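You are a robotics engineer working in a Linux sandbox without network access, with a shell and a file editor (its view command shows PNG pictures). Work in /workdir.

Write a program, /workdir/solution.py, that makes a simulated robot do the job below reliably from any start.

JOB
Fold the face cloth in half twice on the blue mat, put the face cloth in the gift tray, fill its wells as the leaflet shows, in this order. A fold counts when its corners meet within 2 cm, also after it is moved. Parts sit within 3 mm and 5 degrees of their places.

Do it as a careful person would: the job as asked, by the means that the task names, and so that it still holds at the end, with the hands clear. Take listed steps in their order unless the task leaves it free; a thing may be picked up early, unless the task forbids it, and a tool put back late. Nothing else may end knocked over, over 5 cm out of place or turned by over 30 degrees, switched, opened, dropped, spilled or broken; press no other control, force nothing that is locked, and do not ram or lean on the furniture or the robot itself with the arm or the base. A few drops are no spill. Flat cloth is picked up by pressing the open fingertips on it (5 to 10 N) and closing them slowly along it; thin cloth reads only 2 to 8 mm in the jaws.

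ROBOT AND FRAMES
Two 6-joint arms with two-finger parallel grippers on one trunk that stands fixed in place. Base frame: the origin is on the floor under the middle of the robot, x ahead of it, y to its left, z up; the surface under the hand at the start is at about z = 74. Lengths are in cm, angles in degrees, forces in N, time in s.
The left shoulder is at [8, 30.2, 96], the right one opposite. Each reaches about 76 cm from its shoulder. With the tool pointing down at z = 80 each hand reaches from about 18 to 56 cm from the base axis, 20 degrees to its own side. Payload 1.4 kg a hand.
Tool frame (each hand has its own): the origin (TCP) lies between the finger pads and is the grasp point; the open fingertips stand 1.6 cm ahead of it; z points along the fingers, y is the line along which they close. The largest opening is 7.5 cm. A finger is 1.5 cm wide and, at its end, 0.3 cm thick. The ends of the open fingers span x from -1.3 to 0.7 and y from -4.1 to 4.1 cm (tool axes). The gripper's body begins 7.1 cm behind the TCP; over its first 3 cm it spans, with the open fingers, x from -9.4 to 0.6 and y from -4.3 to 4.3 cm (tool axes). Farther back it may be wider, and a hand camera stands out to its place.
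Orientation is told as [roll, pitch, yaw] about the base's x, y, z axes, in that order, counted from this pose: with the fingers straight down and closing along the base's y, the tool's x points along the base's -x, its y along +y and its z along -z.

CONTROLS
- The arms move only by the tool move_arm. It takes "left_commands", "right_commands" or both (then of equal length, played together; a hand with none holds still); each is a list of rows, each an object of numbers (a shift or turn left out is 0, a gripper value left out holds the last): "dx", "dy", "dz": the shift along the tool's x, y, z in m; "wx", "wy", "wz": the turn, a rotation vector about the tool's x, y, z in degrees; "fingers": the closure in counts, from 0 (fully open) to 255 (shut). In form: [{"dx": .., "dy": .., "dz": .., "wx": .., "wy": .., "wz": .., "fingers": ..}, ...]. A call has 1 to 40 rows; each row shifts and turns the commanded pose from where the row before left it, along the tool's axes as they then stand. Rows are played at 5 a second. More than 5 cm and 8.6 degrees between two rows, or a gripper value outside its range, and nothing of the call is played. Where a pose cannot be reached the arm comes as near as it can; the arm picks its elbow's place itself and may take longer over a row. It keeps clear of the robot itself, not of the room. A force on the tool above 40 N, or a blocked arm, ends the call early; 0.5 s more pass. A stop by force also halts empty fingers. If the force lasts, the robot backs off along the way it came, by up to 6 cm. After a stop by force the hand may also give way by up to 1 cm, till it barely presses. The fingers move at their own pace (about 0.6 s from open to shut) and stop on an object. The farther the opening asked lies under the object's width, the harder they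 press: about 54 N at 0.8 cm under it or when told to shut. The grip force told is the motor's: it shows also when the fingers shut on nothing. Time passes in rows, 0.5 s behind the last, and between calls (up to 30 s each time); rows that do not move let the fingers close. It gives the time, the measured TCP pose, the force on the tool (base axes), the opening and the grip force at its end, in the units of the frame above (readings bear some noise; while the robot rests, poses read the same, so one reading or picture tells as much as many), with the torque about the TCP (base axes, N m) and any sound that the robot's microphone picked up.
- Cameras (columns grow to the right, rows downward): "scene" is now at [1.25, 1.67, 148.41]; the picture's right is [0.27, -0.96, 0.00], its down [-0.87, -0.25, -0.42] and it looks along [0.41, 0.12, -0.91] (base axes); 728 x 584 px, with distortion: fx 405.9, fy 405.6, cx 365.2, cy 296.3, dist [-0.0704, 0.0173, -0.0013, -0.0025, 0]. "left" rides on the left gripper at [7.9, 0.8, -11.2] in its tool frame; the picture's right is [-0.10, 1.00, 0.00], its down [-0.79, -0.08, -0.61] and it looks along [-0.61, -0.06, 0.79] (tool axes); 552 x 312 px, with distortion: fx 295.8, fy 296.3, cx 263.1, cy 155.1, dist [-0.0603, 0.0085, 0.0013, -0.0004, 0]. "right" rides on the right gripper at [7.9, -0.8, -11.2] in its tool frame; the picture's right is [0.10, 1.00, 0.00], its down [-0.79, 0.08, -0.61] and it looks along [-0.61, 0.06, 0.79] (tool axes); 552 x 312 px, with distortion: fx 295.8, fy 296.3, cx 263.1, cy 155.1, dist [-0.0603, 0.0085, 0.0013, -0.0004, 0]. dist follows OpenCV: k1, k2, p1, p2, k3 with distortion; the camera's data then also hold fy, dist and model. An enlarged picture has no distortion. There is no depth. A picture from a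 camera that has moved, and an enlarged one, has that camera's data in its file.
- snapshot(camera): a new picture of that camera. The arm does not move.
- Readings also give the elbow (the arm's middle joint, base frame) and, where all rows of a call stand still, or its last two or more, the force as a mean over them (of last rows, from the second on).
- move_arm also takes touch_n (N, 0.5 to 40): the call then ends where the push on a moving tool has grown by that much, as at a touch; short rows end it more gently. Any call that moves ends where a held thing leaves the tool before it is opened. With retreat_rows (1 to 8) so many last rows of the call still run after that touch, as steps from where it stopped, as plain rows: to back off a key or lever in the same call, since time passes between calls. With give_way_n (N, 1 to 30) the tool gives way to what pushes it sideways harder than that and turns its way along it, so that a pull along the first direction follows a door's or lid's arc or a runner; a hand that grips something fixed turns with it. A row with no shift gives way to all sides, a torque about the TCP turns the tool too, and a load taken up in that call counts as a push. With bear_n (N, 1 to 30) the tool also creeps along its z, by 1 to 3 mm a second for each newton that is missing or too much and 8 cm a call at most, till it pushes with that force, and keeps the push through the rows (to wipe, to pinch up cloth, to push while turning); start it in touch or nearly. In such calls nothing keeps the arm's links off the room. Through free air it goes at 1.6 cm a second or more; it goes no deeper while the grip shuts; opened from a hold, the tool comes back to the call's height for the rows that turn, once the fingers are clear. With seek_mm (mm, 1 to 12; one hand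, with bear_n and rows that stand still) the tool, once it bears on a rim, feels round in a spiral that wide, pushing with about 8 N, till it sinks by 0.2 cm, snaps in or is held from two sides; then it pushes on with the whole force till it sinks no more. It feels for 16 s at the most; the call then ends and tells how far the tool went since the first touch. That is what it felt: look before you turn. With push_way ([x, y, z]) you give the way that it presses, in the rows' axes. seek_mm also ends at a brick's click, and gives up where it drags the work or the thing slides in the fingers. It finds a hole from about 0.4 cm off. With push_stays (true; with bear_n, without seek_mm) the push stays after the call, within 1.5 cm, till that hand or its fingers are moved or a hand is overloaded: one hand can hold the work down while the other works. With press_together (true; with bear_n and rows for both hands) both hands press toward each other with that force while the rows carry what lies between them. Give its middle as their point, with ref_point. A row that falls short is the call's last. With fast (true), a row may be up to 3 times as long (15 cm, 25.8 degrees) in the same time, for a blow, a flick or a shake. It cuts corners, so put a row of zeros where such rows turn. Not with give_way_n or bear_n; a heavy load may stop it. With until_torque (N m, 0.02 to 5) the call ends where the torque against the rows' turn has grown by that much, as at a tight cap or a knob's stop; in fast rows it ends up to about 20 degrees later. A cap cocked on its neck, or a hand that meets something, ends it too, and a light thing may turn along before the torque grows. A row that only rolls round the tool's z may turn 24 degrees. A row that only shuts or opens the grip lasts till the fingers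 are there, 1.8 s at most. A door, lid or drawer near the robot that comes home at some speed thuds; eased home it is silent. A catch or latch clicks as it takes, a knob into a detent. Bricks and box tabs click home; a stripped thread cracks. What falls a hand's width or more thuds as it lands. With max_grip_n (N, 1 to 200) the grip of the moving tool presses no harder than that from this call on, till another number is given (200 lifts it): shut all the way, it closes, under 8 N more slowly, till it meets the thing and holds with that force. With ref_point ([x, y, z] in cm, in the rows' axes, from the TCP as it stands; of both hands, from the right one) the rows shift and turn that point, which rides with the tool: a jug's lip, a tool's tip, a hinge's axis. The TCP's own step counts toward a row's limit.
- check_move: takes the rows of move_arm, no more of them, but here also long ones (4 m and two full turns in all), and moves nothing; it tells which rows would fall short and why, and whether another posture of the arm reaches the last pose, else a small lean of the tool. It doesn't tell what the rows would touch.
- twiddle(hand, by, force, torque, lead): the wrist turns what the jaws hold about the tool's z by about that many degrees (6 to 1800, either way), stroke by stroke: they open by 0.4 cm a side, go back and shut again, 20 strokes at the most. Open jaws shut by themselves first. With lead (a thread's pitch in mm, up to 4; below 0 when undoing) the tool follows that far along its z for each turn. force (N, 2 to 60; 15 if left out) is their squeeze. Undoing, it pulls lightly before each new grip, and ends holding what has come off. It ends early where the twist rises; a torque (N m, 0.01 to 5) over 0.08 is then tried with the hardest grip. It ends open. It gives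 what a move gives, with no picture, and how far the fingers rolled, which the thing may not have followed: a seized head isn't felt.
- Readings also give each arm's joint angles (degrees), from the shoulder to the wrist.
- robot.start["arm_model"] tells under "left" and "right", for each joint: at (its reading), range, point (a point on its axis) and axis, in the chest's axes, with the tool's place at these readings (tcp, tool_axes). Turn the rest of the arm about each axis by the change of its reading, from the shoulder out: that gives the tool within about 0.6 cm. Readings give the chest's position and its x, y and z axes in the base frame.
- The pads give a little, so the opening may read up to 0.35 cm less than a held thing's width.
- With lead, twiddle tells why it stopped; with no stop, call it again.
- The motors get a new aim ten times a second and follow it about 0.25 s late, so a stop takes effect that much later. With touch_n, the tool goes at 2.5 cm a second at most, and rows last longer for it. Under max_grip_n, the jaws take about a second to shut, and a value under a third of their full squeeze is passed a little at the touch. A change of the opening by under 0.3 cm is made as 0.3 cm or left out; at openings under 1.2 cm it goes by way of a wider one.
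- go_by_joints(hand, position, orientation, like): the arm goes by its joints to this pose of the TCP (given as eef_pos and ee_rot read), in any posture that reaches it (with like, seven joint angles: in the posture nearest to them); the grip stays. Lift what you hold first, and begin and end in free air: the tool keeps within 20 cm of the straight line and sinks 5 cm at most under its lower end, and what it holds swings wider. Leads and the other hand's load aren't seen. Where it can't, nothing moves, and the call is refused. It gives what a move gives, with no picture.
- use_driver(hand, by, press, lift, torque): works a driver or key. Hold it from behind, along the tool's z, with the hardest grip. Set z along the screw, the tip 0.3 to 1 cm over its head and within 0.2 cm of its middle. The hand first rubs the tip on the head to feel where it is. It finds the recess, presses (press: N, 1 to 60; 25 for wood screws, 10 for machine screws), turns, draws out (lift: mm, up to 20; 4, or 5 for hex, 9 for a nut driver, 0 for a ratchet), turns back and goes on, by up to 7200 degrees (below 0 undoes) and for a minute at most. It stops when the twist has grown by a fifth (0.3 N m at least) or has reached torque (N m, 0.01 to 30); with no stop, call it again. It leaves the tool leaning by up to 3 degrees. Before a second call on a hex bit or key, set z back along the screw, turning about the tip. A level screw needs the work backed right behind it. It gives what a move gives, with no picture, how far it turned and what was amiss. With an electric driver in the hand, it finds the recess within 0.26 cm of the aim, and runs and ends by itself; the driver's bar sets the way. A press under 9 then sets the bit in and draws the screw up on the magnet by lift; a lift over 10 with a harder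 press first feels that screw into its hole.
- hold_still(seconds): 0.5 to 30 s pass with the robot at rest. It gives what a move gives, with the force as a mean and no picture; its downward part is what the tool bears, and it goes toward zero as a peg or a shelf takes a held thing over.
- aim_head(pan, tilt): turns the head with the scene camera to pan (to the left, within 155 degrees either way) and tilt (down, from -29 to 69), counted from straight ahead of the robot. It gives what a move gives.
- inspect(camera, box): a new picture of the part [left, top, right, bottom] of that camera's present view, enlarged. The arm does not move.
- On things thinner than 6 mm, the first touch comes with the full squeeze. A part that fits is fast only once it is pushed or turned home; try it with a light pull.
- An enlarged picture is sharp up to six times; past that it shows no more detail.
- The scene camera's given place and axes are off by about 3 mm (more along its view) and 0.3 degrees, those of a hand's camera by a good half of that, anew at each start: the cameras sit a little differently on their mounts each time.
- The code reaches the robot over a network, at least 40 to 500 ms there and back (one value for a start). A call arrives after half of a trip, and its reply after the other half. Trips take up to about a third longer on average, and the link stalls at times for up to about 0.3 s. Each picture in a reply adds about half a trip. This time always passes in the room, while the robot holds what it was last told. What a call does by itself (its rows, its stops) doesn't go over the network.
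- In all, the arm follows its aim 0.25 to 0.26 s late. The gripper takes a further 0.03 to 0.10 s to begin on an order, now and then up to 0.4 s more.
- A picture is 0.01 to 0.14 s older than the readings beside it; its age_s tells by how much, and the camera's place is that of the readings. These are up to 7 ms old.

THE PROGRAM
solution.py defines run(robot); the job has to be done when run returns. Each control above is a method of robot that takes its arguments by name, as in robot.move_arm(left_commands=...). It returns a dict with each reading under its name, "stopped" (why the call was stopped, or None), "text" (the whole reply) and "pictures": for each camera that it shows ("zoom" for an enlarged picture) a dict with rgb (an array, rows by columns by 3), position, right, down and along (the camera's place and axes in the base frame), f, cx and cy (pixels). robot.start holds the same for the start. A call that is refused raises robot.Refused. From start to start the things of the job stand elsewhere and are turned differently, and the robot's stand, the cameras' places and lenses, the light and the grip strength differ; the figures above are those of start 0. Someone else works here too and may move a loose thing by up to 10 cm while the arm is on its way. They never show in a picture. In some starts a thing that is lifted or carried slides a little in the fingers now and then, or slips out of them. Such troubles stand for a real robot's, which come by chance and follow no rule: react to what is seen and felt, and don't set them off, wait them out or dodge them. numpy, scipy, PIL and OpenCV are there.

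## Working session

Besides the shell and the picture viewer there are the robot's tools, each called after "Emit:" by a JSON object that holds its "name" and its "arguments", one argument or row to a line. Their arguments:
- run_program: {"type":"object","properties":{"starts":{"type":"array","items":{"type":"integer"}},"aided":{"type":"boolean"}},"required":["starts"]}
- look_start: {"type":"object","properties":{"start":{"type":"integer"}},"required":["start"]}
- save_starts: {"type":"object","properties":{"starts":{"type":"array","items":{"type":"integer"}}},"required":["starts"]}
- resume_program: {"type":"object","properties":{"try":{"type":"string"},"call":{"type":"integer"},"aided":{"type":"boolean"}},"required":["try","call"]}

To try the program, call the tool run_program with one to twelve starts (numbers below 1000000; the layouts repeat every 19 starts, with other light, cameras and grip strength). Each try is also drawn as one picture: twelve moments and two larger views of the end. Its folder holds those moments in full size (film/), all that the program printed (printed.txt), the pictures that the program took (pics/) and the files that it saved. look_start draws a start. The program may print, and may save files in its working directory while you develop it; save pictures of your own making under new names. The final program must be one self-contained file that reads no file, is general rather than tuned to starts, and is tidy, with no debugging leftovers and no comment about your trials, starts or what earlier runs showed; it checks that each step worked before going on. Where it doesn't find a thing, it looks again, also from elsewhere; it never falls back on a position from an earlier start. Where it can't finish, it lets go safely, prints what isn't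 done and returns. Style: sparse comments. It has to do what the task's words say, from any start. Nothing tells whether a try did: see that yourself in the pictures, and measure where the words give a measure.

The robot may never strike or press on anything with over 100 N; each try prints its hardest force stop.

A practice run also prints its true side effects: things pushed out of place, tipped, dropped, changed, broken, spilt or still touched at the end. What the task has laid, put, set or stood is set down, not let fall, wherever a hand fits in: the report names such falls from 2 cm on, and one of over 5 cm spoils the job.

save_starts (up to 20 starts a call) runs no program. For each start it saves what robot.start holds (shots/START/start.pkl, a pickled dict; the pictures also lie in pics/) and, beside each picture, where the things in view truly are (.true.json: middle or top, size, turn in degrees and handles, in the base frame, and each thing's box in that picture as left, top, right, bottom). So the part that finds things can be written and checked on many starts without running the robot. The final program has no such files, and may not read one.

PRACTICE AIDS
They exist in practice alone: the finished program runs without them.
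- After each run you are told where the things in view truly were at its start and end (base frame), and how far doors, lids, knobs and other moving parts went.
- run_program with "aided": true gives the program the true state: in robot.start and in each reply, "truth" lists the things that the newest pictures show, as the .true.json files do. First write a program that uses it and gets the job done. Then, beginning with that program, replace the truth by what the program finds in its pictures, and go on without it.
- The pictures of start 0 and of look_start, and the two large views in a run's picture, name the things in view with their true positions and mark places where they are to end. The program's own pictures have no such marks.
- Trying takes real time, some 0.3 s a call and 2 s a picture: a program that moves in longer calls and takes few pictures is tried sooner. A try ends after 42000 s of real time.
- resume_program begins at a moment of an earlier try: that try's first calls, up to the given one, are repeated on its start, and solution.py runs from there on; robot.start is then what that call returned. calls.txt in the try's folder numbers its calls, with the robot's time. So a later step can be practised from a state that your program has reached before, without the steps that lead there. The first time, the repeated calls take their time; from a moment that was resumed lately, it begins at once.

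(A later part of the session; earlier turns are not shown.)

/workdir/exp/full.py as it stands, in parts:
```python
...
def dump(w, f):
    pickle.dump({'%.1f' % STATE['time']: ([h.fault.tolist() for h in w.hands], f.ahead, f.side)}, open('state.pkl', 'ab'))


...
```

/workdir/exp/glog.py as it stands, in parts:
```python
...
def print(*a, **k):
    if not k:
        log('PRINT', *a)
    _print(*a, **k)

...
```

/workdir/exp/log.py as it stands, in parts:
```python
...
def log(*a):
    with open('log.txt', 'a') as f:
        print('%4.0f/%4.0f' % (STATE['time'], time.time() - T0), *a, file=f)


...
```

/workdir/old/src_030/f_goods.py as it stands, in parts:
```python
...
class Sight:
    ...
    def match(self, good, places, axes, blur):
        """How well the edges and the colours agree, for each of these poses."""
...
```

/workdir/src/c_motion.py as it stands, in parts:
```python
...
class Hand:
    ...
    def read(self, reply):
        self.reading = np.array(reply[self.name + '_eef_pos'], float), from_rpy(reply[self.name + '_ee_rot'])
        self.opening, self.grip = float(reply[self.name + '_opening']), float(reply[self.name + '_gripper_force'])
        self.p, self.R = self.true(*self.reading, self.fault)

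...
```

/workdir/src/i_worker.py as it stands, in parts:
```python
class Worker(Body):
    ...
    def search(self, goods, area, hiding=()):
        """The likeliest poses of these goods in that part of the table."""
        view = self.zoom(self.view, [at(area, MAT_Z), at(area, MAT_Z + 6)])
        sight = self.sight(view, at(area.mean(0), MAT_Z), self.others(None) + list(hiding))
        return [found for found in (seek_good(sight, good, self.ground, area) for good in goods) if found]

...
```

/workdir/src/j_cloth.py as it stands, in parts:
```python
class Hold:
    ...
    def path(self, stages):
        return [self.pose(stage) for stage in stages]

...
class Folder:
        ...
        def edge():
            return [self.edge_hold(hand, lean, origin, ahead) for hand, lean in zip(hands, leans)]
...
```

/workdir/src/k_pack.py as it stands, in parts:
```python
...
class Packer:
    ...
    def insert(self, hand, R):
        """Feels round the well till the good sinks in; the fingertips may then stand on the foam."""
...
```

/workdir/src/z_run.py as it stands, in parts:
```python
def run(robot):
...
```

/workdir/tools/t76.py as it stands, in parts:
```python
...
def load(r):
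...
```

```bash
cd /workdir && cat > tools/t86.py <<'EOF'
"""regress the landing of the second fold on what the program can know"""
import sys,glob,re,pickle,numpy as np
np.set_printoptions(precision=2,suppress=True,linewidth=200)
way=lambda a:np.array([np.cos(np.radians(a)),np.sin(np.radians(a))])
C=lambda l:np.array(eval(re.search(r'\[\[.*\]\]',l)[0]));P=lambda l:np.array(re.search(r'[lr]\[([-\d. ]+)\] e',l)[1].split(),float);O=lambda l:float(re.search(r' o(\S+)',l)[1])
rows=[];names=[]
for r in sorted(sum((glob.glob('/workdir/data/r%s_*'%n) for n in sys.argv[1:]),[])):
    L=open(r+'/log.txt').read().split('\n')
    i=[k for k,l in enumerate(L) if '== fold_once' in l][0];j=[k for k,l in enumerate(L) if '== fold_twice' in l][0];L=L[i:j+1]
    side=int(L[0].split(' t7')[1].split()[1]);k=max(k for k,l in enumerate(L) if 'sighted' in l)
    m=re.search(r'sighted (\w+) (\S+) \[(.*)\] (\S+) lean (\S+)',L[k])
    if m[2]=='none' or side<0: continue
    u=way(float(m[4]));edge=np.array(m[3].split(),float)[:2]-u*float(m[2])
    quad=np.array([float(x) for x in re.findall(r'-?\d+\.\d*',[l for l in L if '< quad' in l][-1].split('quad')[1])]).reshape(4,2)
    goal=quad[0]+(quad[1]-quad[0])/np.linalg.norm(quad[1]-quad[0])*4.3
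    on=[float(l.split()[-1]) for l in L if 'onto_end' in l];goal=goal+u*on[-1]
    R=[l for l in L[k:] if ' e[' in l];p=[n for n,l in enumerate(R) if ' 10r' in l][0];q=[n for n in range(p,len(R)) if O(R[n])>4][0]
    c=C(L[-1])[[1,2,3,0]];b=c[:,:2]@u;a=c[:,:2]@way(float(m[4])+90);c0=C(R[p-1])[[1,2,3,0]];b0=c0[:,:2]@u
    x=[(P(R[p-1])[:2]-edge)@u,(P(R[p])[:2]-edge)@u,P(R[p])[2]-74,O(R[p]),O(R[p+1]),(P(R[q])[:2]-goal)@u,P(R[q])[2]-74,(P(R[q+1])[:2]-goal)@u,P(R[q+1])[2]-74,float(m[5])/30,float(m[2]),on[-1],b0[2]-b0[3],b0[1]-b0[0],
       (b0[3]-edge@u),(C(R[q-1])[2,:2]-goal)@u]
    y=[b[3]-b[1],b[2]-b[0],a[3]-a[0]];rows.append(x+y);names.append(r[-7:])
    print(r[-7:],np.array(x),np.array(y))
pickle.dump((names,rows),open('/tmp/land.pkl','wb'))
X=np.array(rows);ok=abs(X[:,-3]-np.median(X[:,-3]))<1.1;X=X[ok]
N='touch closed zpinch o1 o2 release zrel swept zswept lean sighted onto aside_m aside_s edge_err goal_err'.split()
for t,nm in ((X[:,-3],'b0-b2'),(X[:,-2],'b3-b1')):
    print(nm,len(t),'%.2f %.2f'%(t.mean(),t.std()),*['%s %.2f(%.2f)'%(n,np.corrcoef(X[:,k],t)[0,1],X[:,k].std()) for k,n in enumerate(N)])
EOF
python3 tools/t86.py 033 034 035 | cut -c1-420
```

```text
033_171 [ 1.35  3.46  1.8   0.73  0.63 -3.29  4.6   3.43 10.1   0.    0.65 -0.45  0.93  0.44  0.37  0.43] [-1.13 -0.12  0.54]
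033_173 [ 1.39  3.49  1.6   0.87  0.72 -3.35  4.5   3.56  9.9   0.    0.59 -0.06  1.07  1.18 -0.19 -0.31] [-0.81  1.32  0.88]
033_175 [ 1.25  3.47  1.5   0.75  0.67 -3.21  4.4   3.61 10.1   0.5   0.49  0.09  1.04  0.85  0.06 -0.21] [-0.67  1.18  0.58]
033_176 [ 1.48  3.68  1.8   0.67  0.59 -3.25  4.5   3.65 10.4   0.    0.58 -0.33  1.    1.1   0.25  0.43] [-1.01  1.29  0.7 ]
033_177 [ 1.52  3.82  1.8   0.7   0.68 -3.31  4.7   3.49 10.4   0.   -0.68 -0.19  0.22  0.69  0.38  0.36] [-1.11  1.31  0.29]
033_179 [ 1.51  3.71  1.8   0.7   0.67 -3.24  4.5   3.67 10.    0.5   0.7  -0.06  0.81  0.89  0.37 -0.07] [-0.6   1.49  0.71]
033_181 [ 1.5   3.5   1.9   0.81  0.7  -3.27  4.3   3.54  9.8   0.    0.69  0.02  1.    1.01 -0.19 -0.49] [-0.76  1.48  0.42]
033_183 [ 1.42  3.45  2.    0.86  0.73 -3.19  4.5   3.67 10.    0.   -0.31 -0.57  0.88  1.11  0.44  0.37] [-1.16  1.46  0.63]
033_184 [ 1.47  3.57  1.5   0.7   0.67 -3.25  4.6   3.57 10.2   0.5   0.54 -0.17  0.94  0.63  0.84  0.49] [-1.08  0.71  0.47]
033_186 [ 1.38  3.48  1.9   0.87  0.74 -3.23  4.4   3.49  9.9   0.    1.08 -0.48  0.5   0.78  0.72  0.62] [-1.    1.    0.19]
033_189 [ 1.45  3.65  1.8   0.71  0.68 -3.29  4.5   3.41 10.1   0.5   0.65 -0.42  0.9   0.5   0.15  0.11] [-0.8  0.7  0. ]
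034_191 [ 1.59  3.75  2.1   0.84  0.77 -3.32  4.7   3.71 10.2  -0.5  -0.6  -0.26  0.02  0.06  0.12  0.41] [-2.38  0.11 -0.07]
034_193 [ 1.48  3.81  1.4   0.83  0.72 -3.38  4.5   3.43 10.2   1.    0.6   0.04  0.89  0.93  0.45  0.1 ] [-1.38  1.04  1.12]
034_194 [ 1.36  3.47  1.7   0.9   0.59 -3.21  4.6   3.6  10.2   0.5  -0.5  -0.5   0.32  0.84  0.35  0.34] [-1.16  1.    0.74]
034_197 [ 1.5   3.5   1.4   0.92  0.7  -3.3   4.6   3.6  10.1   0.   -0.2  -0.13  0.29  0.6   0.63  0.32] [-0.89  1.1   0.01]
034_198 [ 1.41  3.52  1.8   0.9   0.76 -3.33  4.4   3.68 10.1   0.    0.79 -0.37  0.44  0.74  0.97  0.97] [-1.14  1.06  0.86]
034_199 [ 1.52  3.52  1.9   0.73  0.66 -3.29  4.4   3.41  9.8   0.    0.72 -0.25  0.91  0.79  1.19  0.79] [-0.32  1.59  1.31]
034_204 [ 1.52  3.82  1.8   0.78  0.68 -3.28  4.6   3.62 10.4   0.    0.72 -0.1   1.63  1.26  0.38  0.47] [-0.71  0.79  1.12]
034_207 [ 1.43  3.44  2.    0.78  0.7  -3.46  4.5   3.36  9.8   0.   -0.08 -0.69  0.44  0.77  0.34  0.26] [-1.46  0.63 -0.24]
035_209 [ 1.38  3.48  1.9   0.69  0.63 -3.3   4.6   3.31  9.9   0.    0.77  0.07  1.3   1.37  0.13 -0.17] [-1.19  1.1   0.2 ]
035_210 [ 1.5   3.61  1.5   0.87  0.71 -3.33  4.5   3.58 10.1   0.    0.28  0.23  0.93  0.84 -0.71 -0.98] [ 0.05  1.84 -0.13]
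035_211 [ 1.42  3.52  1.8   0.86  0.74 -3.23  4.6   3.57 10.    0.    0.52  0.12  1.2   1.    0.02 -0.23] [-0.8  0.8  0.2]
035_213 [ 1.52  3.73  1.6   0.73  0.66 -3.18  4.5   3.64 10.3   0.5   0.85 -0.01  0.9   0.53  0.15 -0.51] [-0.94  0.45 -0.47]
035_215 [ 1.49  3.59  2.    0.71  0.65 -3.33  4.5   3.38 10.1   0.    0.49  0.16  0.6   0.7  -0.64 -1.06] [-1.    1.01 -0.61]
035_217 [ 1.41  3.63  1.9   0.69  0.64 -3.31  4.8   3.31 10.2   0.    0.8  -0.09  0.72  0.86  0.1  -0.2 ] [-0.54  1.58  1.02]
035_219 [ 1.46  3.56  1.9   0.78  0.71 -3.27  4.5   3.53  9.9   0.    0.66  0.01  0.99  0.87  1.11  0.75] [-1.17  0.8  -0.41]
035_220 [ 1.53  4.07  1.6   0.89  0.78 -3.13  4.4   3.84 10.    1.    0.09  0.28 -0.5   0.62  2.49  0.94] [-3.59  0.67 -3.2 ]
035_222 [ 1.51  3.55  1.6   0.73  0.68 -3.22  4.6   3.54 10.3   0.    0.67 -0.14  0.82  0.23  0.54  0.53] [-1.37 -0.01 -0.13]
035_223 [ 1.47  3.61  1.8   0.81  0.7  -3.14  4.6   3.66 10.2   0.    0.49  0.11  1.28  1.27  0.06 -0.43] [-0.94  0.92  0.55]
035_225 [ 1.52  3.52  1.7   0.88  0.76 -3.23  4.6   3.57 10.3   0.    0.42 -0.08  0.6   0.59  0.44  0.19] [-1.19  0.79 -0.39]
035_227 [ 1.39  3.29  1.7   0.71  0.67 -3.48  4.4   3.52 10.1   0.   -0.5  -0.1   0.29  0.58  0.16  0.32] [-0.82  1.55 -0.78]
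b0-b2 29 -0.93 0.32 touch 0.11(0.07) closed 0.08(0.12) zpinch -0.11(0.17) o1 -0.04(0.08) o2 -0.06(0.04) release 0.01(0.07) zrel -0.14(0.10) swept 0.09(0.11) zswept -0.13(0.18) lean -0.11(0.26) sighted 0.16(0.45) onto 0.41(0.23) aside_m 0.24(0.33) aside_s 0.15(0.26) edge_err -0.35(0.43) goal_err -0.40(0.49)
b3-b1 29 1.03 0.45 touch 0.04(0.07) closed -0.02(0.12) zpinch 0.07(0.17) o1 0.09(0.08) o2 0.04(0.04) release -0.22(0.07) zrel -0.24(0.10) swept 0.07(0.11) zswept -0.24(0.18) lean -0.09(0.26) sighted -0.23(0.45) onto 0.23(0.23) aside_m -0.12(0.33) aside_s 0.46(0.26) edge_err -0.23(0.43) goal_err -0.24(0.49)
```

```bash
cd /workdir && cat > tools/t87.py <<'EOF'
"""the transfer's shift against the hand's sideways drift"""
import sys,glob,subprocess,re
sys.path.insert(0,'/workdir/tools')
from t76 import *
g=lambda l:np.array(re.findall(r'\((\S+) (\S+) (\S+)\)',l),float);rows=[]
for r in sorted(sum((glob.glob('data/r%s_*'%n) for n in sys.argv[1:]),[])):
    o,m,t=load(r);L=subprocess.run(['python3','tools/t71.py',r],capture_output=True,text=True).stdout.split('\n')
    k=[n for n,l in enumerate(L) if re.search(r'^ [78]r .* o[4567]\.\d\d',l)][-1];p=[n for n,l in enumerate(L) if l.startswith('10r')][0]
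    lean=re.search(r'lean (\S+)',[l for l in L if 'sighted' in l][-1])[1];H=lambda n:g(L[n])[0]
    low=[n for n in range(k) if re.match(r'1[01]r',L[n])][-1];d=t-m
    x=[H(p-1)[1],H(p)[1]-H(p-1)[1],H(k-1)[1]-H(low)[1],H(k)[1]-H(k-1)[1],H(k+1)[1]-H(k)[1],H(k-1)[2],H(k)[0]-H(k-1)[0],float(re.search(r' o(\S+)',L[k-1])[1]),g(L[p+2])[4,1]-m[3,1],m[3,1],H(p-1)[0],H(p)[2]]
    print(r[-7:],L[k][4],lean.rjust(3),np.array(x).round(1),d[1:,1].round(1),d[1:,0].round(1));rows.append(x+[d[3,1]])
X=np.array(rows)
print(*['%s %.2f'%(n,np.corrcoef(X[:,k],X[:,-1])[0,1]) for k,n in enumerate('at pinch_drift lay_drift open_drift lift_drift z open_a o held mat_b0 depth zpinch'.split())])
EOF
python3 tools/t87.py 035; python3 tools/t87.py 032 033 | tail -25
```

```text
035_209 r  15 [-1.9 -0.1  0.1  0.1  0.   4.3 -2.2  1.2  0.4  0.1  2.5  2.8] [-0.5 -1.4 -1.6] [-0.2 -0.9 -0.8]
035_210 r   0 [-1.2  0.5  0.1  0.5 -0.1  4.4 -2.3  1.2  0.2  0.8  2.6  2.7] [-0.2 -0.9 -1.1] [-0.3 -0.7 -0.6]
035_211 l   0 [-3.2 -0.3 -0.1  0.1  0.1  4.4 -2.3  1.2  0.5  0.2  1.9  2.4] [-0.5 -0.7 -0.9] [-0.3 -0.3 -0.4]
035_213 r   0 [-2.8  0.5  0.   0.2 -0.1  4.4 -2.3  1.1  1.1 -0.4  2.   2.6] [-0.4 -0.8 -1.1] [ 0.1 -0.2 -0.3]
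035_215 r   0 [-1.7  0.6 -0.1 -0.5  0.   4.3 -2.2  1.1  0.7 -0.3  2.   2.7] [-0.4 -0.4 -0.6] [0.  0.2 0. ]
035_217 r   0 [-2.   0.4  0.1  0.2  0.1  4.4 -2.3  1.3 -0.3  0.4  2.6  2.7] [-0.2 -0.7 -0.9] [-0.  -0.  -0.3]
035_219 l   0 [-3.8  1.  -1.4 -2.2  0.2  4.5  0.4  1.   1.7 -0.3  1.7  2.2] [-0.5 -0.9 -0.4] [-0.4 -0.7 -0.1]
035_220 r   0 [-3.6  0.4 -0.7 -0.8  0.1  4.3 -2.1  1.   0.5 -2.9  0.3  2.6] [-0.8 -1.6 -1.7] [ 0.1 -0.   0.9]
035_222 r   0 [-4.   0.4  0.3  0.3  0.1  4.4 -2.1  1.1  1.4 -1.1  1.6  2.7] [-0.4 -0.4 -0.5] [-0.1  0.1  0. ]
035_223 r   0 [-2.4  0.8  0.5  0.6 -0.2  4.4 -2.3  1.2  1.1  0.2  1.9  3.2] [-0.1 -0.3 -0.4] [ 0.2 -0.1 -0.1]
035_225 r   0 [-3.2  0.4  0.1  0.2 -0.1  4.3 -2.4  1.1  1.1 -0.6  2.5  2.3] [ 0.   0.  -0.2] [0.6 0.2 0.6]
035_227 r   0 [-2.4  0.4  0.4 -0.1 -0.2  4.4 -2.5  1.1  0.1 -0.2  1.5  2.8] [-0.4 -0.5 -0.9] [0.4 0.2 0.5]
at -0.28 pinch_drift 0.50 lay_drift 0.04 open_drift -0.08 lift_drift -0.06 z 0.35 open_a 0.28 o -0.01 held 0.56 mat_b0 0.23 depth 0.24 zpinch -0.19
032_152 r   0 [-3.1  0.4  0.3  0.5  0.3  3.5 -2.4  1.1  1.1 -0.1  2.5  2.9] [0.1 0.2 0.1] [-0.7 -0.8 -1.4]
032_153 r   0 [-2.7  0.3  0.2  0.5  0.1  3.6 -3.4  1.2  0.9 -0.4  2.7  2.5] [-0.1 -0.6 -0.7] [-0.1 -0.6 -0.8]
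032_154 l   0 [-2.4  0.6 -0.2 -0.2  0.3  3.6  3.2  1.1  0.9  0.2  2.4  2.3] [0.1 0.3 1. ] [-0.3 -0.7 -0.8]
032_155 r   0 [-2.2  0.1 -0.6 -0.4  0.   3.5 -2.8  1.2  0.2  0.5  2.1  2.6] [ 0.2 -0.2  0.2] [-1.5 -2.6 -3.1]
032_156 r   0 [-2.8  0.3  0.2  0.3  0.   3.5 -2.7  1.1  1.4  0.3  1.5  2.5] [0.9 0.3 0.7] [ 0.1 -0.6 -1.1]
032_157 l   0 [-2.7  0.5 -2.  -2.8 -0.5  3.5 -0.3  1.1  1.7 -0.1  2.   2.2] [0.4 0.2 0.4] [-0.1 -0.3 -0.8]
032_160 r   0 [-2.6  0.5  0.4  0.2  0.1  3.6 -2.7  1.1  1.5 -0.1  2.9  2.6] [ 0.  -0.6 -0.6] [-0.3 -1.1 -1.5]
032_162 l   0 [-3.4  0.3 -0.7 -0.9 -0.2  3.4 -2.8  1.2  1.8 -0.3  1.6  2.1] [-0.5 -0.6 -0.6] [-0.7 -0.6 -0.9]
032_164 l   0 [-1.3  0.   0.1 -0.3 -0.1  3.8 -3.4  1.1  0.3  1.9  2.5  2.7] [-0.1 -0.   0.2] [-1.  -0.9 -0.9]
032_165 r   0 [-2.4  0.4  0.3  0.1  0.2  3.4 -2.7  1.2  0.6  0.3  2.8  2.6] [-0.5 -0.8 -0.8] [-0.5 -0.9 -1.5]
032_167 l   0 [-3.2 -0.1 -0.1 -0.5  0.   3.7 -3.2  1.2  1.  -0.1  1.8  2.5] [-0.6 -0.9 -1. ] [-0.7 -0.7 -0.6]
032_170 r   0 [-2.4  0.  -0.7 -0.8  0.1  3.5 -3.1  1.1  0.4  0.1  1.8  2.6] [1.2 1.  1.6] [-0.4 -0.9 -1. ]
033_171 l  15 [-4.3  0.5  0.6  0.5 -0.9  3.9 -2.   1.3  0.1 -0.7  3.5  2.4] [-0.2  0.  -0.1] [-0.3 -0.2 -0.6]
033_173 l   0 [-2.6  0.   0.3 -0.1 -0.1  3.4 -2.1  1.2  0.4  0.3  2.9  2.1] [ 0.3 -0.2  0. ] [-0.  -0.1 -0.7]
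033_175 r   0 [-2.5  0.3  0.2  0.1  0.1  3.4 -2.2  1.2  1.   0.3  1.9  2.4] [-0.  -0.5 -0.8] [ 0.4 -0.2 -0.8]
033_176 l   0 [-3.1 -0.1 -0.2 -0.3  0.   3.5 -2.4  1.2  0.7 -0.1  2.3  2.2] [-0.9 -0.7 -0.3] [-1.7 -2.3 -2.5]
033_177 r   0 [-2.6  0.5 -0.5 -0.4  0.   3.4 -2.1  1.2  0.7 -0.4  1.7  2.6] [ 0.3 -0.3 -0.1] [ 0.7  0.1 -0.6]
033_179 r   0 [-2.3  0.2  0.2  0.1  0.   3.6 -2.1  1.2  0.3  0.3  2.6  2.6] [-0.1 -0.8 -0.9] [ 0.1 -0.6 -0.9]
033_181 l   0 [-2.4  0.1 -0.1 -0.6 -0.3  3.7 -1.8  1.2  0.6  0.3  3.1  2.3] [ 0.2 -0.3 -0.2] [ 0.1  0.  -0.2]
033_183 l   0 [-2.6  0.  -0.3 -0.4 -0.2  3.6 -2.1  1.2  0.5 -0.   2.7  2.4] [-0.5 -0.7 -0.5] [-0.2  0.  -0.4]
033_184 r   0 [-3.4  0.3  0.2  0.2 -0.1  3.6 -2.1  1.2  1.7 -0.4  2.2  2.7] [-0.2 -0.6 -0.7] [-0.2 -0.8 -1.4]
033_186 l   0 [-3.7  0.   0.1 -0.1 -0.1  3.7 -2.1  1.2  1.  -0.3  2.1  2.4] [-0.2 -0.8 -0.8] [-0.  -0.8 -1.1]
033_187 l   0 [-2.4  0.3  1.5  2.4  0.5  3.7  0.   1.   0.4  1.1  1.4  2.2] [-0.   0.1 -0.5] [-0.9 -0.8 -1.3]
033_189 r   0 [-3.   0.2 -0.4 -0.5  0.   3.4 -2.5  1.1  0.8 -0.3  2.   2.1] [ 0.1 -0.4 -0.5] [ 0.2 -0.5 -0.8]
at 0.26 pinch_drift 0.10 lay_drift -0.34 open_drift -0.26 lift_drift -0.00 z -0.07 open_a 0.30 o -0.30 held -0.16 mat_b0 0.20 depth -0.11 zpinch 0.07
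```

```bash
cd /workdir && wc -l src/*.py && cat src/j_cloth.py
```

```text
   136 src/a_geom.py
    86 src/b_kin.py
   187 src/c_motion.py
   223 src/d_wood.py
    50 src/e_colour.py
   275 src/f_goods.py
   125 src/g_clothsee.py
    77 src/h_room.py
   253 src/i_worker.py
   461 src/j_cloth.py
   348 src/k_pack.py
    17 src/z_run.py
  2238 total


class Hold:
    """A hand at a point of the cloth's edge, or at many. A stage is: run in from that point, height, tip, opening."""

    def __init__(self, hand, flip, lean, edge, inward, floor=MAT_Z):
        self.hand, self.flip, self.lean = hand, flip, lean
        self.edge, self.inward = at(edge, floor), inward

    def moved(self, edge, inward, floor=MAT_Z):
        return Hold(self.hand, self.flip, self.lean, edge, inward, floor)

    def pose(self, stage):
        R = tipped(self.inward + 90 * self.flip, self.lean, self.inward, stage[2])
        p = self.edge + way(self.inward) * stage[0] + UP * stage[1] - R @ FINGERTIP
        return p, np.broadcast_to(R, p.shape + (3,))

    def path(self, stages):
        return [self.pose(stage) for stage in stages]

    def ease(self, room, stages):
        ease = np.full(self.edge.shape[:-1] or 1, 1.8)
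        for stage in stages:
            p, R = self.pose(stage)
            left = ease > 0
            if left.any():
                ease[left] = np.minimum(ease[left], room.ease(self.hand, p.reshape(-1, 3)[left], R.reshape(-1, 3, 3)[left], stage[3]))
        return ease


class Pinch:
    """The inner finger stands on the cloth at this depth, and the outer one slides in from beside the edge."""

    def __init__(self, depth, tip, press=0, least=0.0, held=0.0):
        self.depth, self.tip, self.press, self.least, self.held = depth, tip, press, least, held
        self.height = 0.5 + held / 2
        self.opening = min((depth + 0.9) / way(tip)[0], 7.5)
        self.stages = [self.stage(self.opening), self.stage(0.4, 4)]

    def stage(self, opening, lift=0):
        half = way(self.tip) * opening / 2
        return self.depth - half[0], 0.1 + abs(half[1]) + lift, self.tip, opening


class Folder:
    """Spreads the cloth, folds it twice and puts it in the tray."""
    CORNER, END, STACK, UNPINCH = Pinch(3.2, 0, 7, 0.15), Pinch(4.0, 4, 9, 0.58), Pinch(6.6, 10, 9, 0.5, 1.3), Pinch(6.6, -20)
    INSET, END_FROM_EDGE, END_SHIFT, STACK_FROM_END = 2.0, 4.3, 0.0, 4.2
    STRIPE, EVEN_GRIP, SPRING_BACK, END_RUN = 10.7, (0.55, 0.78), 1.0, {1: 0.2, -1: -0.7}
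    # The second fold draws the outer layer in. For that, the first leaves the top layer askew: its corners ahead by these, and aside.
    LEEWAY, ASIDE = np.array([0.0, 0.0]), 0.9
    HANG = [(2, 17, 25, 0.4)] + [(-4, 28.4, 25, 0.4)] * 4
    LAY = [(-3, 25.9, 25, 0.4), (3.5, 21.9, 25, 0.4), (15.5, 9.9, 25, 0.4)]
    BACK = [(12, 10, 25, 0.4), (7, 6, 25, 0.4), (2.8, 2.6, 25, 0.4)]
    DROP = [(2.4, 1.7, 25, 3.0), (-0.3, 5.2, 17, 3.0), (-1.3, 9.1, 0, 3.0)]
    END_UP = [(7, 4.3, 0, 0.8)]
    END_OVER = [(-13.5, 8.5, -10, 0.8), (-7.1, 6.5, -25, 0.8)]
    END_DOWN = [(-3.9, 4, -25, 0.8), (-4.25, 4, -25, 0.8)]
    END_DROP = [(-3.85, 3, -25, 4.3), (-2.5, 3.5, 0, 4.3), (0.6, 4.1, 20, 4.3), (3.6, 4.6, 20, 4.3), (3.9, 8.5, 10, 4.3)]
    STACK_UP = [(8.5, 4.5, 25, 1.2), (11.3, 9, 25, 1.2), (12, 15.2, 25, 1.2)]
    STACK_DOWN = [(14, 14.7, 25, 1.2), (14, 9.2, 25, 1.2), (11, 6.5, 25, 1.2), (8.6, 4.5, 25, 1.2)]
    STACK_DROP = [(6.8, 2.6, 12, 1.2), UNPINCH.stage(1.2, 2.6), UNPINCH.stage(5.4, 1.9), UNPINCH.stage(5.4, 8)]

    def __init__(self, worker):
        self.worker, self.room = worker, worker.room
        self.ahead, self.side, self.seen = 0.0, 1, None
        self.done, self.tried = 0, []
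        self.ways = list(product(worker.hands, (1, -1), (0, 15, 30, -15)))

    def mask(self, view, area, in_tray=False):
        w = self.worker
        hidden = cover(view, [w.board.box()] + [w.tray.box()] * (not in_tray) + [f.solid() for f in w.found.values()], 2)
        shown = cover(view, [at(area, MAT_Z)]) & cover(view, [at(w.mat_area, MAT_Z)]) & ~(hidden | w.robot_in(view))
        return cloth_mask(view, w.mat, shown, in_tray)

    def outline(self, round_about=None, levels=(CLOTH_TOP,), in_tray=False):
        """The cloth's outline, from an enlarged picture of that area or of where it is found."""
        w = self.worker
        if round_about is None:
            view = w.snap()
            self.seen = self.mask(view, rectangle(((w.back - w.mat_front) / 2, 55), ((w.back + w.mat_front) / 2, 15)))
            round_about = outline_of(view, self.seen)
            if not len(round_about):
                raise Mishap('the cloth is not to be seen')
        low, high = round_about[:, :2].min(0) - 3, round_about[:, :2].max(0) + 3
        low[0] = max(low[0], w.mat_front + 0.3)
        area = rectangle((high - low) / 2, (high + low) / 2)
        view = w.zoom(w.view, at(area, MAT_Z + 1))
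        return outline_of(view, self.mask(view, area, in_tray), levels)

    def quad(self, layers, length):
        """The corners of the folded cloth, if it lies square with about that length."""
        quad = quad_of(self.outline(levels=CLOTH_TOP + np.array([0, 0.8 * (layers - 1)])), self.ahead)
        if quad is None or abs(dist(quad, np.roll(quad, -1, 0)) - [CLOTH_SIDE / 2, length] * 2).max() > 2.6:
            raise Mishap('the folded cloth does not lie square')
        self.ahead = heading(quad[2] - quad[1]) - 90
        return quad

    def unmoved(self):
        """Whether what shows of the cloth's rim is where it was seen."""
        w, view = self.worker, self.worker.snap()
        cloth, mat = cloth_and_mat(view, w.mat)
        clear = w.robot_in(view) == 0
        inside = clear & ndi.binary_erosion(self.seen, iterations=3)
        return (mat > np.maximum(cloth, 0.4))[inside].sum() < 30 + 0.03 * inside.sum()

    def edge_seen(self, hand, ends, out, height):
        """How far out from these two points the hand's camera sees the cloth's edge, or None."""
        view = self.worker.snap(hand)
        shown = self.worker.fingers_in(view, hand) == 0
        cloth = warm_share(view, shown & (cover(view, [np.vstack([ends - 3.2 * out, ends + 4.2 * out])]) > 0))
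        return edge_offsets(view, cloth * shown, (1 - cloth) * shown, ends[:, :2], out, MAT_Z + height, 3.2)

    def sighted(self, hold, height):
        """The hold, moved onto the cloth's edge as the hand's own camera sees it."""
        out = -way(hold.inward)
        offsets = self.edge_seen(hold.hand, hold.edge + np.cross(UP, out) * [[-1.8], [1.8]], out, height)
        if offsets is None:
            return hold
        if abs(offsets.mean()) > 2.2:
            raise Mishap('the edge of the cloth is not where it was')
        return hold.moved(hold.edge + out * offsets.mean(), hold.inward)

    def slide(self, hold, stages, openings, shift=0.0, **options):
        """Moves the hand in step with its fingers, which are quicker by a row."""
        poses = hold.path(stages[1:] + stages[-1:] * 2)
        self.worker.move({hold.hand: [(p + shift, R, opening) for (p, R), opening in zip(poses, np.r_[openings, openings[-1]])]}, **options)

    def pinch(self, hold, pinch):
        w, hand = self.worker, hold.hand
        above, R = hold.pose(pinch.stage(pinch.opening))
        w.go(hand, above + UP * 1.3)
        w.settle([hand])
        push = dict(bear_n=pinch.press, push_way=(R.T @ -UP).tolist())
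        w.stay(hand, 7, may_stop=True, **dict(push, bear_n=3.0))
        w.stay(hand, 7, may_stop=True, **push)
        miss, openings = hand.p - above, np.linspace(pinch.opening, 0, 9)
        self.slide(hold, [pinch.stage(a) for a in openings.clip(pinch.held)], openings, miss, may_stop=True, max_grip_n=200, **push)
        if hand.opening > pinch.held + 1.4 or hand.grip < 5:
            w.jaws([hand], 0)
        caught = hand.opening
        w.go(hand, hand.p + UP * 1.5)
        return caught > pinch.least and hand.opening > 0.15

    def put_back(self, hold, pinch):
        openings, lift = np.linspace(0.8, pinch.opening, 6), 0.5 if hold.hand.opening > 0.15 else 4
        self.worker.move({hold.hand: hold.path([pinch.stage(0.8, lift)])})
        self.slide(hold, [pinch.stage(a, lift) for a in openings], openings, may_stop=True)
        self.worker.move({hold.hand: hold.path([pinch.stage(pinch.opening, 4)])}, step=2)

    def grasp(self, holds, pinch, wanted=(0.0, 7.5)):
        """Pinches the cloth; anew if the fingers do not hold the wanted thickness."""
        w = self.worker
        for hold in holds:
            w.jaws([hold.hand], pinch.opening)
            w.travel(hold.hand, *hold.pose(pinch.stage(pinch.opening, 4)))
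        if not self.unmoved():
            raise Mishap('the cloth was moved')
        if w.tray_moved():
            raise Mishap('the tray was moved')
        for hold in holds:
            for last in (False, False, True):
                hold = self.sighted(hold, pinch.height)
                if self.pinch(hold, pinch) and (last or wanted[0] < hold.hand.opening < wanted[1]):
                    break
                self.put_back(hold, pinch)
            else:
                raise Mishap('the %s fingers did not catch the cloth' % hold.hand.name)

    def carry(self, holds, stages, step=1.5):
        self.worker.move({hold.hand: hold.path(stages) for hold in holds}, step=step)
        if any(hold.hand.opening < 0.15 for hold in holds):
            raise Mishap('the cloth slipped from the fingers')

    def hanging(self, hands):
        """A solid round the cloth that hangs from these hands."""
        spread = 5 if len(hands) > 1 else 8
        below = [hand.p + grid((-spread, spread), (-spread, spread), (0, MAT_Z - hand.p[2])) for hand in hands]
        return [np.vstack(below)]

    def let_go(self, holds, stages):
        w, hands = self.worker, [hold.hand for hold in holds]
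        self.carry(holds, stages[:1])
        w.jaws(hands, stages[0][3])
        self.carry(holds, stages[1:], 2)
        w.park(*hands)

    def corner_hold(self, hand, flip, lean, corner, yaw, side):
        """A hand on the edge that leaves the corner with that heading; side is 1 at the edge's left end."""
        return Hold(hand, flip, lean, corner + way(yaw)[..., :2] * self.INSET, yaw - 90 * side)

    def corner_holds(self, ends):
        """For the right and the left hand, the ways to hold its end of an edge."""
        return [[self.corner_hold(hand, hand.side, lean, *end, hand.side) for lean in leans]
                for hand, end, leans in zip(self.worker.hands[::-1], ends, ((20, 30, 10, 38), (10, 20, 0, 30)))]

    def apart(self, *holds):
        """The gap between the two hands as they pinch."""
        one, other = (Room.BALLS[:, :3] @ R.T + p for p, R in (hold.pose(self.CORNER.stage(0.4)) for hold in holds))
        return (dist(one[:, None], other) - Room.BALLS[:, 3:] - Room.BALLS[:, 3]).min()

    def plan_corners(self, pairs):
        """Holds for both hands on one of these pairs of corners, or None."""
        for right, left in pairs:
            ways = self.corner_holds([(right.p, right.ahead), (left.p, left.behind)])
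            ways = [[(hold.ease(self.room, self.CORNER.stages)[0], i, hold) for i, hold in enumerate(some)] for some in ways]
            fit, holds = max(((min(one, other, self.apart(a, b) - 1.5, 1.0) - (i + j) / 50, [a, b])
                              for (one, i, a), (other, j, b) in product(*ways)), key=lambda option: option[0])
            if fit > 0.45:
                return holds

    def gaps(self, rims):
        return np.minimum(self.room.gap(rims, far=5.0), rims[..., 0].min(-1) - self.worker.mat_front + 1)

    def drags(self, outline, held, other, side):
        """Ways to drag one corner till its edge is taut: how well both hands then get at that edge, the hold, and where it ends."""
        goals = held.p + grid(np.arange(-20, 21, 2), np.arange(-20, 21, 2))
        goals = goals[dist(goals, other.p) > (25 if other.flaw < 2.2 else 32)]
        if held.flaw > 3.5 or not len(goals):
            return
        trails = goals + unit(other.p - goals) * np.minimum(dist(goals, other.p), 26.5)[:, None]
        rim, yaws = outline[::8], heading(trails - goals)
        share = (dist(rim, other.p) / (dist(rim, other.p) + dist(rim, held.p)))[:, None]
        swept = rim + share * (goals - held.p)[:, None] + (1 - share) * (trails - other.p)[:, None]
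        value = np.minimum(self.gaps(at(swept, MAT_Z)), 3.5) / 2 - dist(goals, held.p) / 15 - held.flaw / 5
        ways = self.corner_holds([(goals, yaws), (trails, yaws + 180)][::-side])
        value += np.min([np.max([hold.ease(self.room, self.CORNER.stages) for hold in some], 0) for some in ways], 0).clip(-3, 1.3)
        some, yaw = np.argsort(-value)[:25], held.behind if side > 0 else held.ahead
        for how in self.ways:
            hold, there = self.corner_hold(*how, held.p, yaw, side), self.corner_hold(*how, goals[some], yaws[some], side)
            ease = np.minimum(hold.ease(self.room, self.CORNER.stages), there.ease(self.room, self.DROP)).clip(max=1.0)
            total = value[some] + ease + 5 * (ease > 0.3) - abs(hold.lean) / 100 - abs(wrap(yaws[some] - yaw)) / 150
            best = total.argmax()
            if ease[best] > 0:
                yield total[best], hold, hold.moved(there.edge[best], there.inward[best])

    def plan_drag(self, outline, pairs):
        """Where no two corners show on one edge, a corner's edge is drawn out of the heap."""
        edges = [(pair[k], pair[1 - k], 2 * k - 1) for pair in pairs[:1] for k in (0, 1)]
        edges = edges or [(corner, Corner(outline, round((corner.run - side * CLOTH_SIDE) / 0.2)), side)
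                          for corner in corners_of(outline)[:3] for side in (1, -1)]
        drags = [drag for edge in edges for drag in self.drags(outline, *edge)]
        if not drags:
            raise Mishap('no corner of the cloth is in reach')
        return max(drags, key=lambda drag: drag[0])[1:]

    def free_corners(self):
        """Holds on two corners of one edge; the cloth is dragged by one corner until there are such."""
        for _ in range(4):
            outline = self.outline()
            pairs = corner_pairs(outline)
            holds = self.plan_corners(pairs)
            if holds:
                return holds
            hold, there = self.plan_drag(outline, pairs)
            self.grasp([hold], self.CORNER)
            self.carry([there], self.BACK[-1:])
            self.let_go([there], self.DROP)
        raise Mishap('two corners of the cloth could not be got at')

    def edge_hold(self, hand, lean, origin, ahead):
        """A hand at its end of the edge that has its middle at origin."""
        return Hold(hand, -hand.side, lean, origin + way(ahead + 90)[..., :2] * hand.side * (CLOTH_SIDE / 2 - self.INSET), ahead)

    def tray_holds(self, hold, middle):
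        """The four ways to lay the cloth in the tray; middle is from the held edge to its middle, along and across."""
        tray = self.worker.tray
        inward = tray.pose[2] + 90 * np.arange(4)
        return hold.moved(tray.world(Tray.COMPARTMENT) - turn(UP, inward) @ at(middle, 0), inward, MAT_Z + Tray.FLOOR)

    def plan_spread(self, holds):
        """Where to lay the cloth out so that all later steps are in reach: its near edge's middle, heading, leans, and the end to fold over."""
        w, room = self.worker, self.room
        x = grid(np.arange(max(27, w.mat_front + 4.5), 39, 1.5), np.arange(-2, 38, 0.75), np.arange(-18, 19, 6))
        rim = along(rectangle((8.5, CLOTH_SIDE / 2), (8.5, 0)), 1.5)[0]
        gaps = self.gaps(at(x[:, None, :2], MAT_Z) + at(rim, 0) @ turn(UP, x[:, 2]).swapaxes(1, 2))
        x, gaps = (a[gaps > min(1.5, gaps.max() - 0.5)] for a in (x, gaps))
        leans, stages = (10, 20, 30), [self.HANG[-1], self.LAY[-1]] + self.DROP
        first = np.array([[self.edge_hold(hold.hand, lean, x[:, :2], x[:, 2]).ease(room, stages) - abs(lean - hold.lean) / 40
                           for lean in leans] for hold in holds])
        keep = np.argsort(-first.max(1).min(0) - np.minimum(gaps, 3.5) / 2)[:300]
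        x, gaps, first, scores = x[keep], gaps[keep], first[..., keep], []
        for side in (1, -1):
            def end(side, run):
                return x[:, :2] + (way(x[:, 2]) * run + way(x[:, 2] + 90) * side * CLOTH_SIDE / 2)[:, :2], x[:, 2] - 90 * side
            second = [self.second_ease(Hold(*how, *end(side, 4.5)), end(-side, 4.5)[0]) for how in self.ways]
            near = x[:, :2] - way(x[:, 2] + 90)[:, :2] * side * (CLOTH_SIDE / 2 - self.STACK_FROM_END)
            third = [self.stack_ease(Hold(*how, near, x[:, 2]), (7.2 + self.SPRING_BACK, side * (7 - self.STACK_FROM_END))).max(0) for how in self.ways]
            ease = np.array([*first.max(1), np.max(second, 0), np.max(third, 0)])
            scores.append(ease.min(0) + 0.1 * ease.sum(0) + np.minimum(gaps, 3.5) / 2 - abs(x[:, 2]) / 60 - x[:, 0] / 60 + 0.15 * side)
        other, best = np.unravel_index(np.argmax(scores), np.shape(scores))
        return x[best, :2], x[best, 2], [leans[e[:, best].argmax()] for e in first], 1 - 2 * other

    def fold_once(self):
        """Hangs the cloth by two corners, lays over half of it down, and brings those corners back onto the other two."""
        w, holds = self.worker, self.free_corners()
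        origin, ahead, leans, self.side = self.plan_spread(holds)
        hands = [hold.hand for hold in holds]

        def edge():
            return [self.edge_hold(hand, lean, origin, ahead) for hand, lean in zip(hands, leans)]
        self.grasp(holds, self.CORNER)
        self.carry(holds, [self.CORNER.stage(0.4, 6.5)], 2.5)
        w.settle(hands, 0.3, 1)
        self.carry(edge(), self.HANG, 2.5)
        if w.tray_moved(self.hanging(hands)):
            origin, ahead, leans, self.side = self.plan_spread(holds)
            self.carry(edge(), self.HANG[1:], 2.5)
        for again in range(3):
            if again:
                self.carry(edge(), self.LAY[1::-1] + self.HANG[1:], 2.5)
            self.carry(edge(), self.LAY)
            corners = self.laid_corners(origin, ahead)
            if corners is not None:
                break
        else:
            raise Mishap('the cloth did not lie out flat')
        self.ahead, leeway = heading(corners[1] - corners[0]) - 90, self.LEEWAY[::-self.side]
        origin, ahead = self.advanced(corners.mean(0) - way(self.ahead + 90)[:2] * self.side * self.ASIDE, self.ahead, leeway)
        for enough in (0.4, 0.55, np.inf):
            self.carry(edge(), self.BACK)
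            w.settle(hands, 0.2, 2)
            leads = self.corner_leads(corners)
            if leads is None or abs(leads - leeway).max() < enough:
                break
            self.carry(edge(), self.BACK[1::-1])
            origin, ahead = self.advanced(origin, ahead, 0.8 * (leeway - leads).clip(-2, 2))
        self.let_go(edge(), self.DROP)

    def laid_corners(self, origin, ahead):
        """The right and the left corner that lie on the mat; None unless a straight edge runs between them."""
        outline = self.outline(origin + rectangle((5, 15), (2, 0)) @ turn(UP, ahead)[:2, :2].T)
        found = [corner for corner in corners_of(outline) if corner.flaw < 3]
        ends = [origin + way(ahead + 90 * side)[:2] * CLOTH_SIDE / 2 for side in (-1, 1)]
        corners = np.array([min((corner.p for corner in found), key=lambda p: dist(p, end), default=origin) for end in ends])
        if dist(corners, ends).max() < 6 and abs(dist(*corners) - CLOTH_SIDE) < 1.3:
            run, off = ((outline - corners.mean(0)) @ turn(UP, heading(corners[1] - corners[0]))[:2, :2]).T
            if np.ptp(off[(abs(run) < 12.5) & (off > -4)]) < 0.85:
                return corners

    def advanced(self, origin, ahead, shifts):
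        """An edge's middle and heading after its right and left corner have gone ahead by these."""
        return origin + way(ahead)[:2] * shifts.mean(), ahead - np.degrees((shifts[1] - shifts[0]) / CLOTH_SIDE)

    def corner_leads(self, corners):
        """How far the two held corners would come to lie ahead of these, told by the stripe on the top layer."""
        w, out = self.worker, way(self.ahead)
        view = w.zoom(w.view, [at(corners, MAT_Z) + out * run for run in (-3, 17)])
        shares = colour_shares(view, w.mat)
        return edge_offsets(view, shares['cream'] + shares['white'], shares['purple'], corners + out[:2] * self.STRIPE, out, MAT_Z + 2)

    def second_ease(self, hold, goal):
        return np.minimum(hold.ease(self.room, self.END.stages),
                          hold.moved(goal, hold.inward).ease(self.room, self.END_OVER + self.END_DROP)) - abs(hold.lean) / 60

    def choose(self, edge, inward, score):
        """The best hold at this point of an edge; one that has failed before counts for less."""
        how = max(self.ways, key=lambda how: score(Hold(*how, edge, inward)) - 0.3 * self.tried.count(how))
        self.tried.append(how)
        return Hold(*how, edge, inward)

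    def onto_end(self, hold, corner):
        """The hold, moved onto the end that lies at this corner as the hand's own camera sees it."""
        out = way(hold.inward)
        offsets = self.edge_seen(hold.hand, at(corner, MAT_Z) + way(self.ahead) * [[0.5], [11]], out, 1.2)
        run = (at(corner, MAT_Z) - hold.edge) @ out + (-0.3 if offsets is None else offsets[0])
        return hold.moved(hold.edge + out * (run + self.END_RUN[self.side]), hold.inward)

    def fold_twice(self):
        """Brings one end over onto the other."""
        w, quad = self.worker, self.quad(2, CLOTH_SIDE)
        near, out = quad[[0, 3]], way(self.ahead)[:2]
        ends = near + unit(quad[[1, 2]] - quad[[0, 3]]) * self.END_FROM_EDGE
        start, goal = ends[::-self.side] + [0 * out, out * self.END_SHIFT]
        hold = self.choose(start, self.ahead - 90 * self.side, lambda hold: min(self.second_ease(hold, goal)[0], 1.2 - abs(hold.lean) / 60)
                           + 0.1 * hold.flip * self.side)
        self.grasp([hold], self.END, self.EVEN_GRIP)
        self.carry([hold], self.END_UP)
        over = hold.moved(goal, hold.inward)
        self.carry([over], self.END_OVER)
        over = self.onto_end(over, near[::self.side][0])
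        self.carry([over], self.END_DOWN)
        w.settle([hold.hand], 0.15, 2)
        self.let_go([over], self.END_DROP)

    def stack_ease(self, hold, middle):
        there = self.tray_holds(hold, middle).ease(self.room, self.STACK_DOWN[:2] + self.STACK_DROP)
        return np.minimum(hold.ease(self.room, self.STACK.stages + self.STACK_UP[-1:]), there[:, None]) - abs(hold.lean) / 60

    def near_edge(self, quad):
        """Where the folded cloth is held, the heading in from there, and the way from there to its middle."""
        open_end, spine = quad[[0, 3][::self.side]]
        edge, inward = open_end + unit(spine - open_end) * self.STACK_FROM_END, heading(quad[0] - quad[3]) + 90
        return edge, inward, turn(UP, -inward)[:2, :2] @ (quad.mean(0) - edge) + [self.SPRING_BACK, 0]

    def unpinch(self, hold):
        """Lets go while the inner finger pins the layers, so that they do not slide."""
        w, openings = self.worker, np.linspace(1.2, 5.4, 6)
        self.carry([hold], self.STACK_DROP[:2])
        w.settle([hold.hand], 0.2, 1)
        self.carry([hold], [self.UNPINCH.stage(1.2, 1.9)])
        self.slide(hold, [self.UNPINCH.stage(a, 1.9) for a in openings], openings)
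        self.carry([hold], self.STACK_DROP[-1:])

    def to_tray(self):
        """Lifts the folded cloth by its near edge and drags it down into the tray."""
        w, (edge, inward, middle) = self.worker, self.near_edge(self.quad(4, CLOTH_SIDE / 2))

        def scores(hold):
            turns = wrap(self.tray_holds(hold, middle).inward - inward)
            return np.minimum(self.stack_ease(hold, middle)[:, 0], 1.2 - abs(hold.lean) / 60) - abs(turns) / 600
        hold = self.choose(edge, inward, lambda hold: scores(hold).max())
        hand = hold.hand
        self.grasp([hold], self.STACK)
        self.carry([hold], self.STACK_UP)
        w.settle([hand], 0.3, 1)
        for _ in range(4):
            there, best = self.tray_holds(hold, middle), scores(hold).argmax()
            over = hold.moved(there.edge[best], there.inward[best], there.edge[best, 2])
            above = over.pose(self.STACK_DOWN[0])
            w.move({hand: list(zip(*hand.kin.arc(hand.aim, above, 4))) + [above] * 3}, step=2.5)
            if not w.tray_moved(self.hanging([hand])):
                self.carry([over], self.STACK_DOWN[1:])
                if not w.tray_moved(self.hanging([hand])):
                    break
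                self.carry([over], self.STACK_UP)
        with suppress(Mishap):
            self.unpinch(over)
        self.back_off()

    def check_in_tray(self):
        w = self.worker
        area = w.tray.world(at(rectangle((9.5, 9.5), Tray.COMPARTMENT[:2]), 0))
        outline = self.outline(area, CLOTH_TOP + Tray.FLOOR + np.array([0, 2.4]), True)
        if len(outline) < 150 or outside_by(area[:, :2], outline).max() > 1.5:
            raise Mishap('the cloth does not lie in the tray')
        w.cloth_packed = True

    def back_off(self):
        """Lays down what the hands hold of the cloth, and takes them away."""
        w = self.worker
        for hand in w.hands:
            hand.resync()
        holding = [hand for hand in w.hands if hand.width == 0 and hand.opening > 0.15]
        if holding:
            drops = [max(0, hand.p[2] - MAT_Z - 7) for hand in holding]
            w.move({hand: [(hand.p + drop * (way(self.ahead) / 2 - UP), hand.R)] for hand, drop in zip(holding, drops)}, 1.5, may_stop=True)
        away = [hand for hand in w.hands if not w.parked(hand)]
        if away:
            w.jaws(away, 4.0, may_stop=True)
            w.move({hand: [(at(hand.p, max(hand.p[2], MAT_Z + 12)), hand.R)] for hand in away}, 2, may_stop=True)
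        for hand in away:
            w.park(hand)

    def step(self):
        self.worker.survey()
        (self.fold_once, self.fold_twice, self.to_tray, self.check_in_tray)[self.done]()
        self.done, self.tried = self.done + 1, []

    def fold_and_pack(self):
        persist(self.step, self.back_off, lambda: self.done == 4, 11)
```

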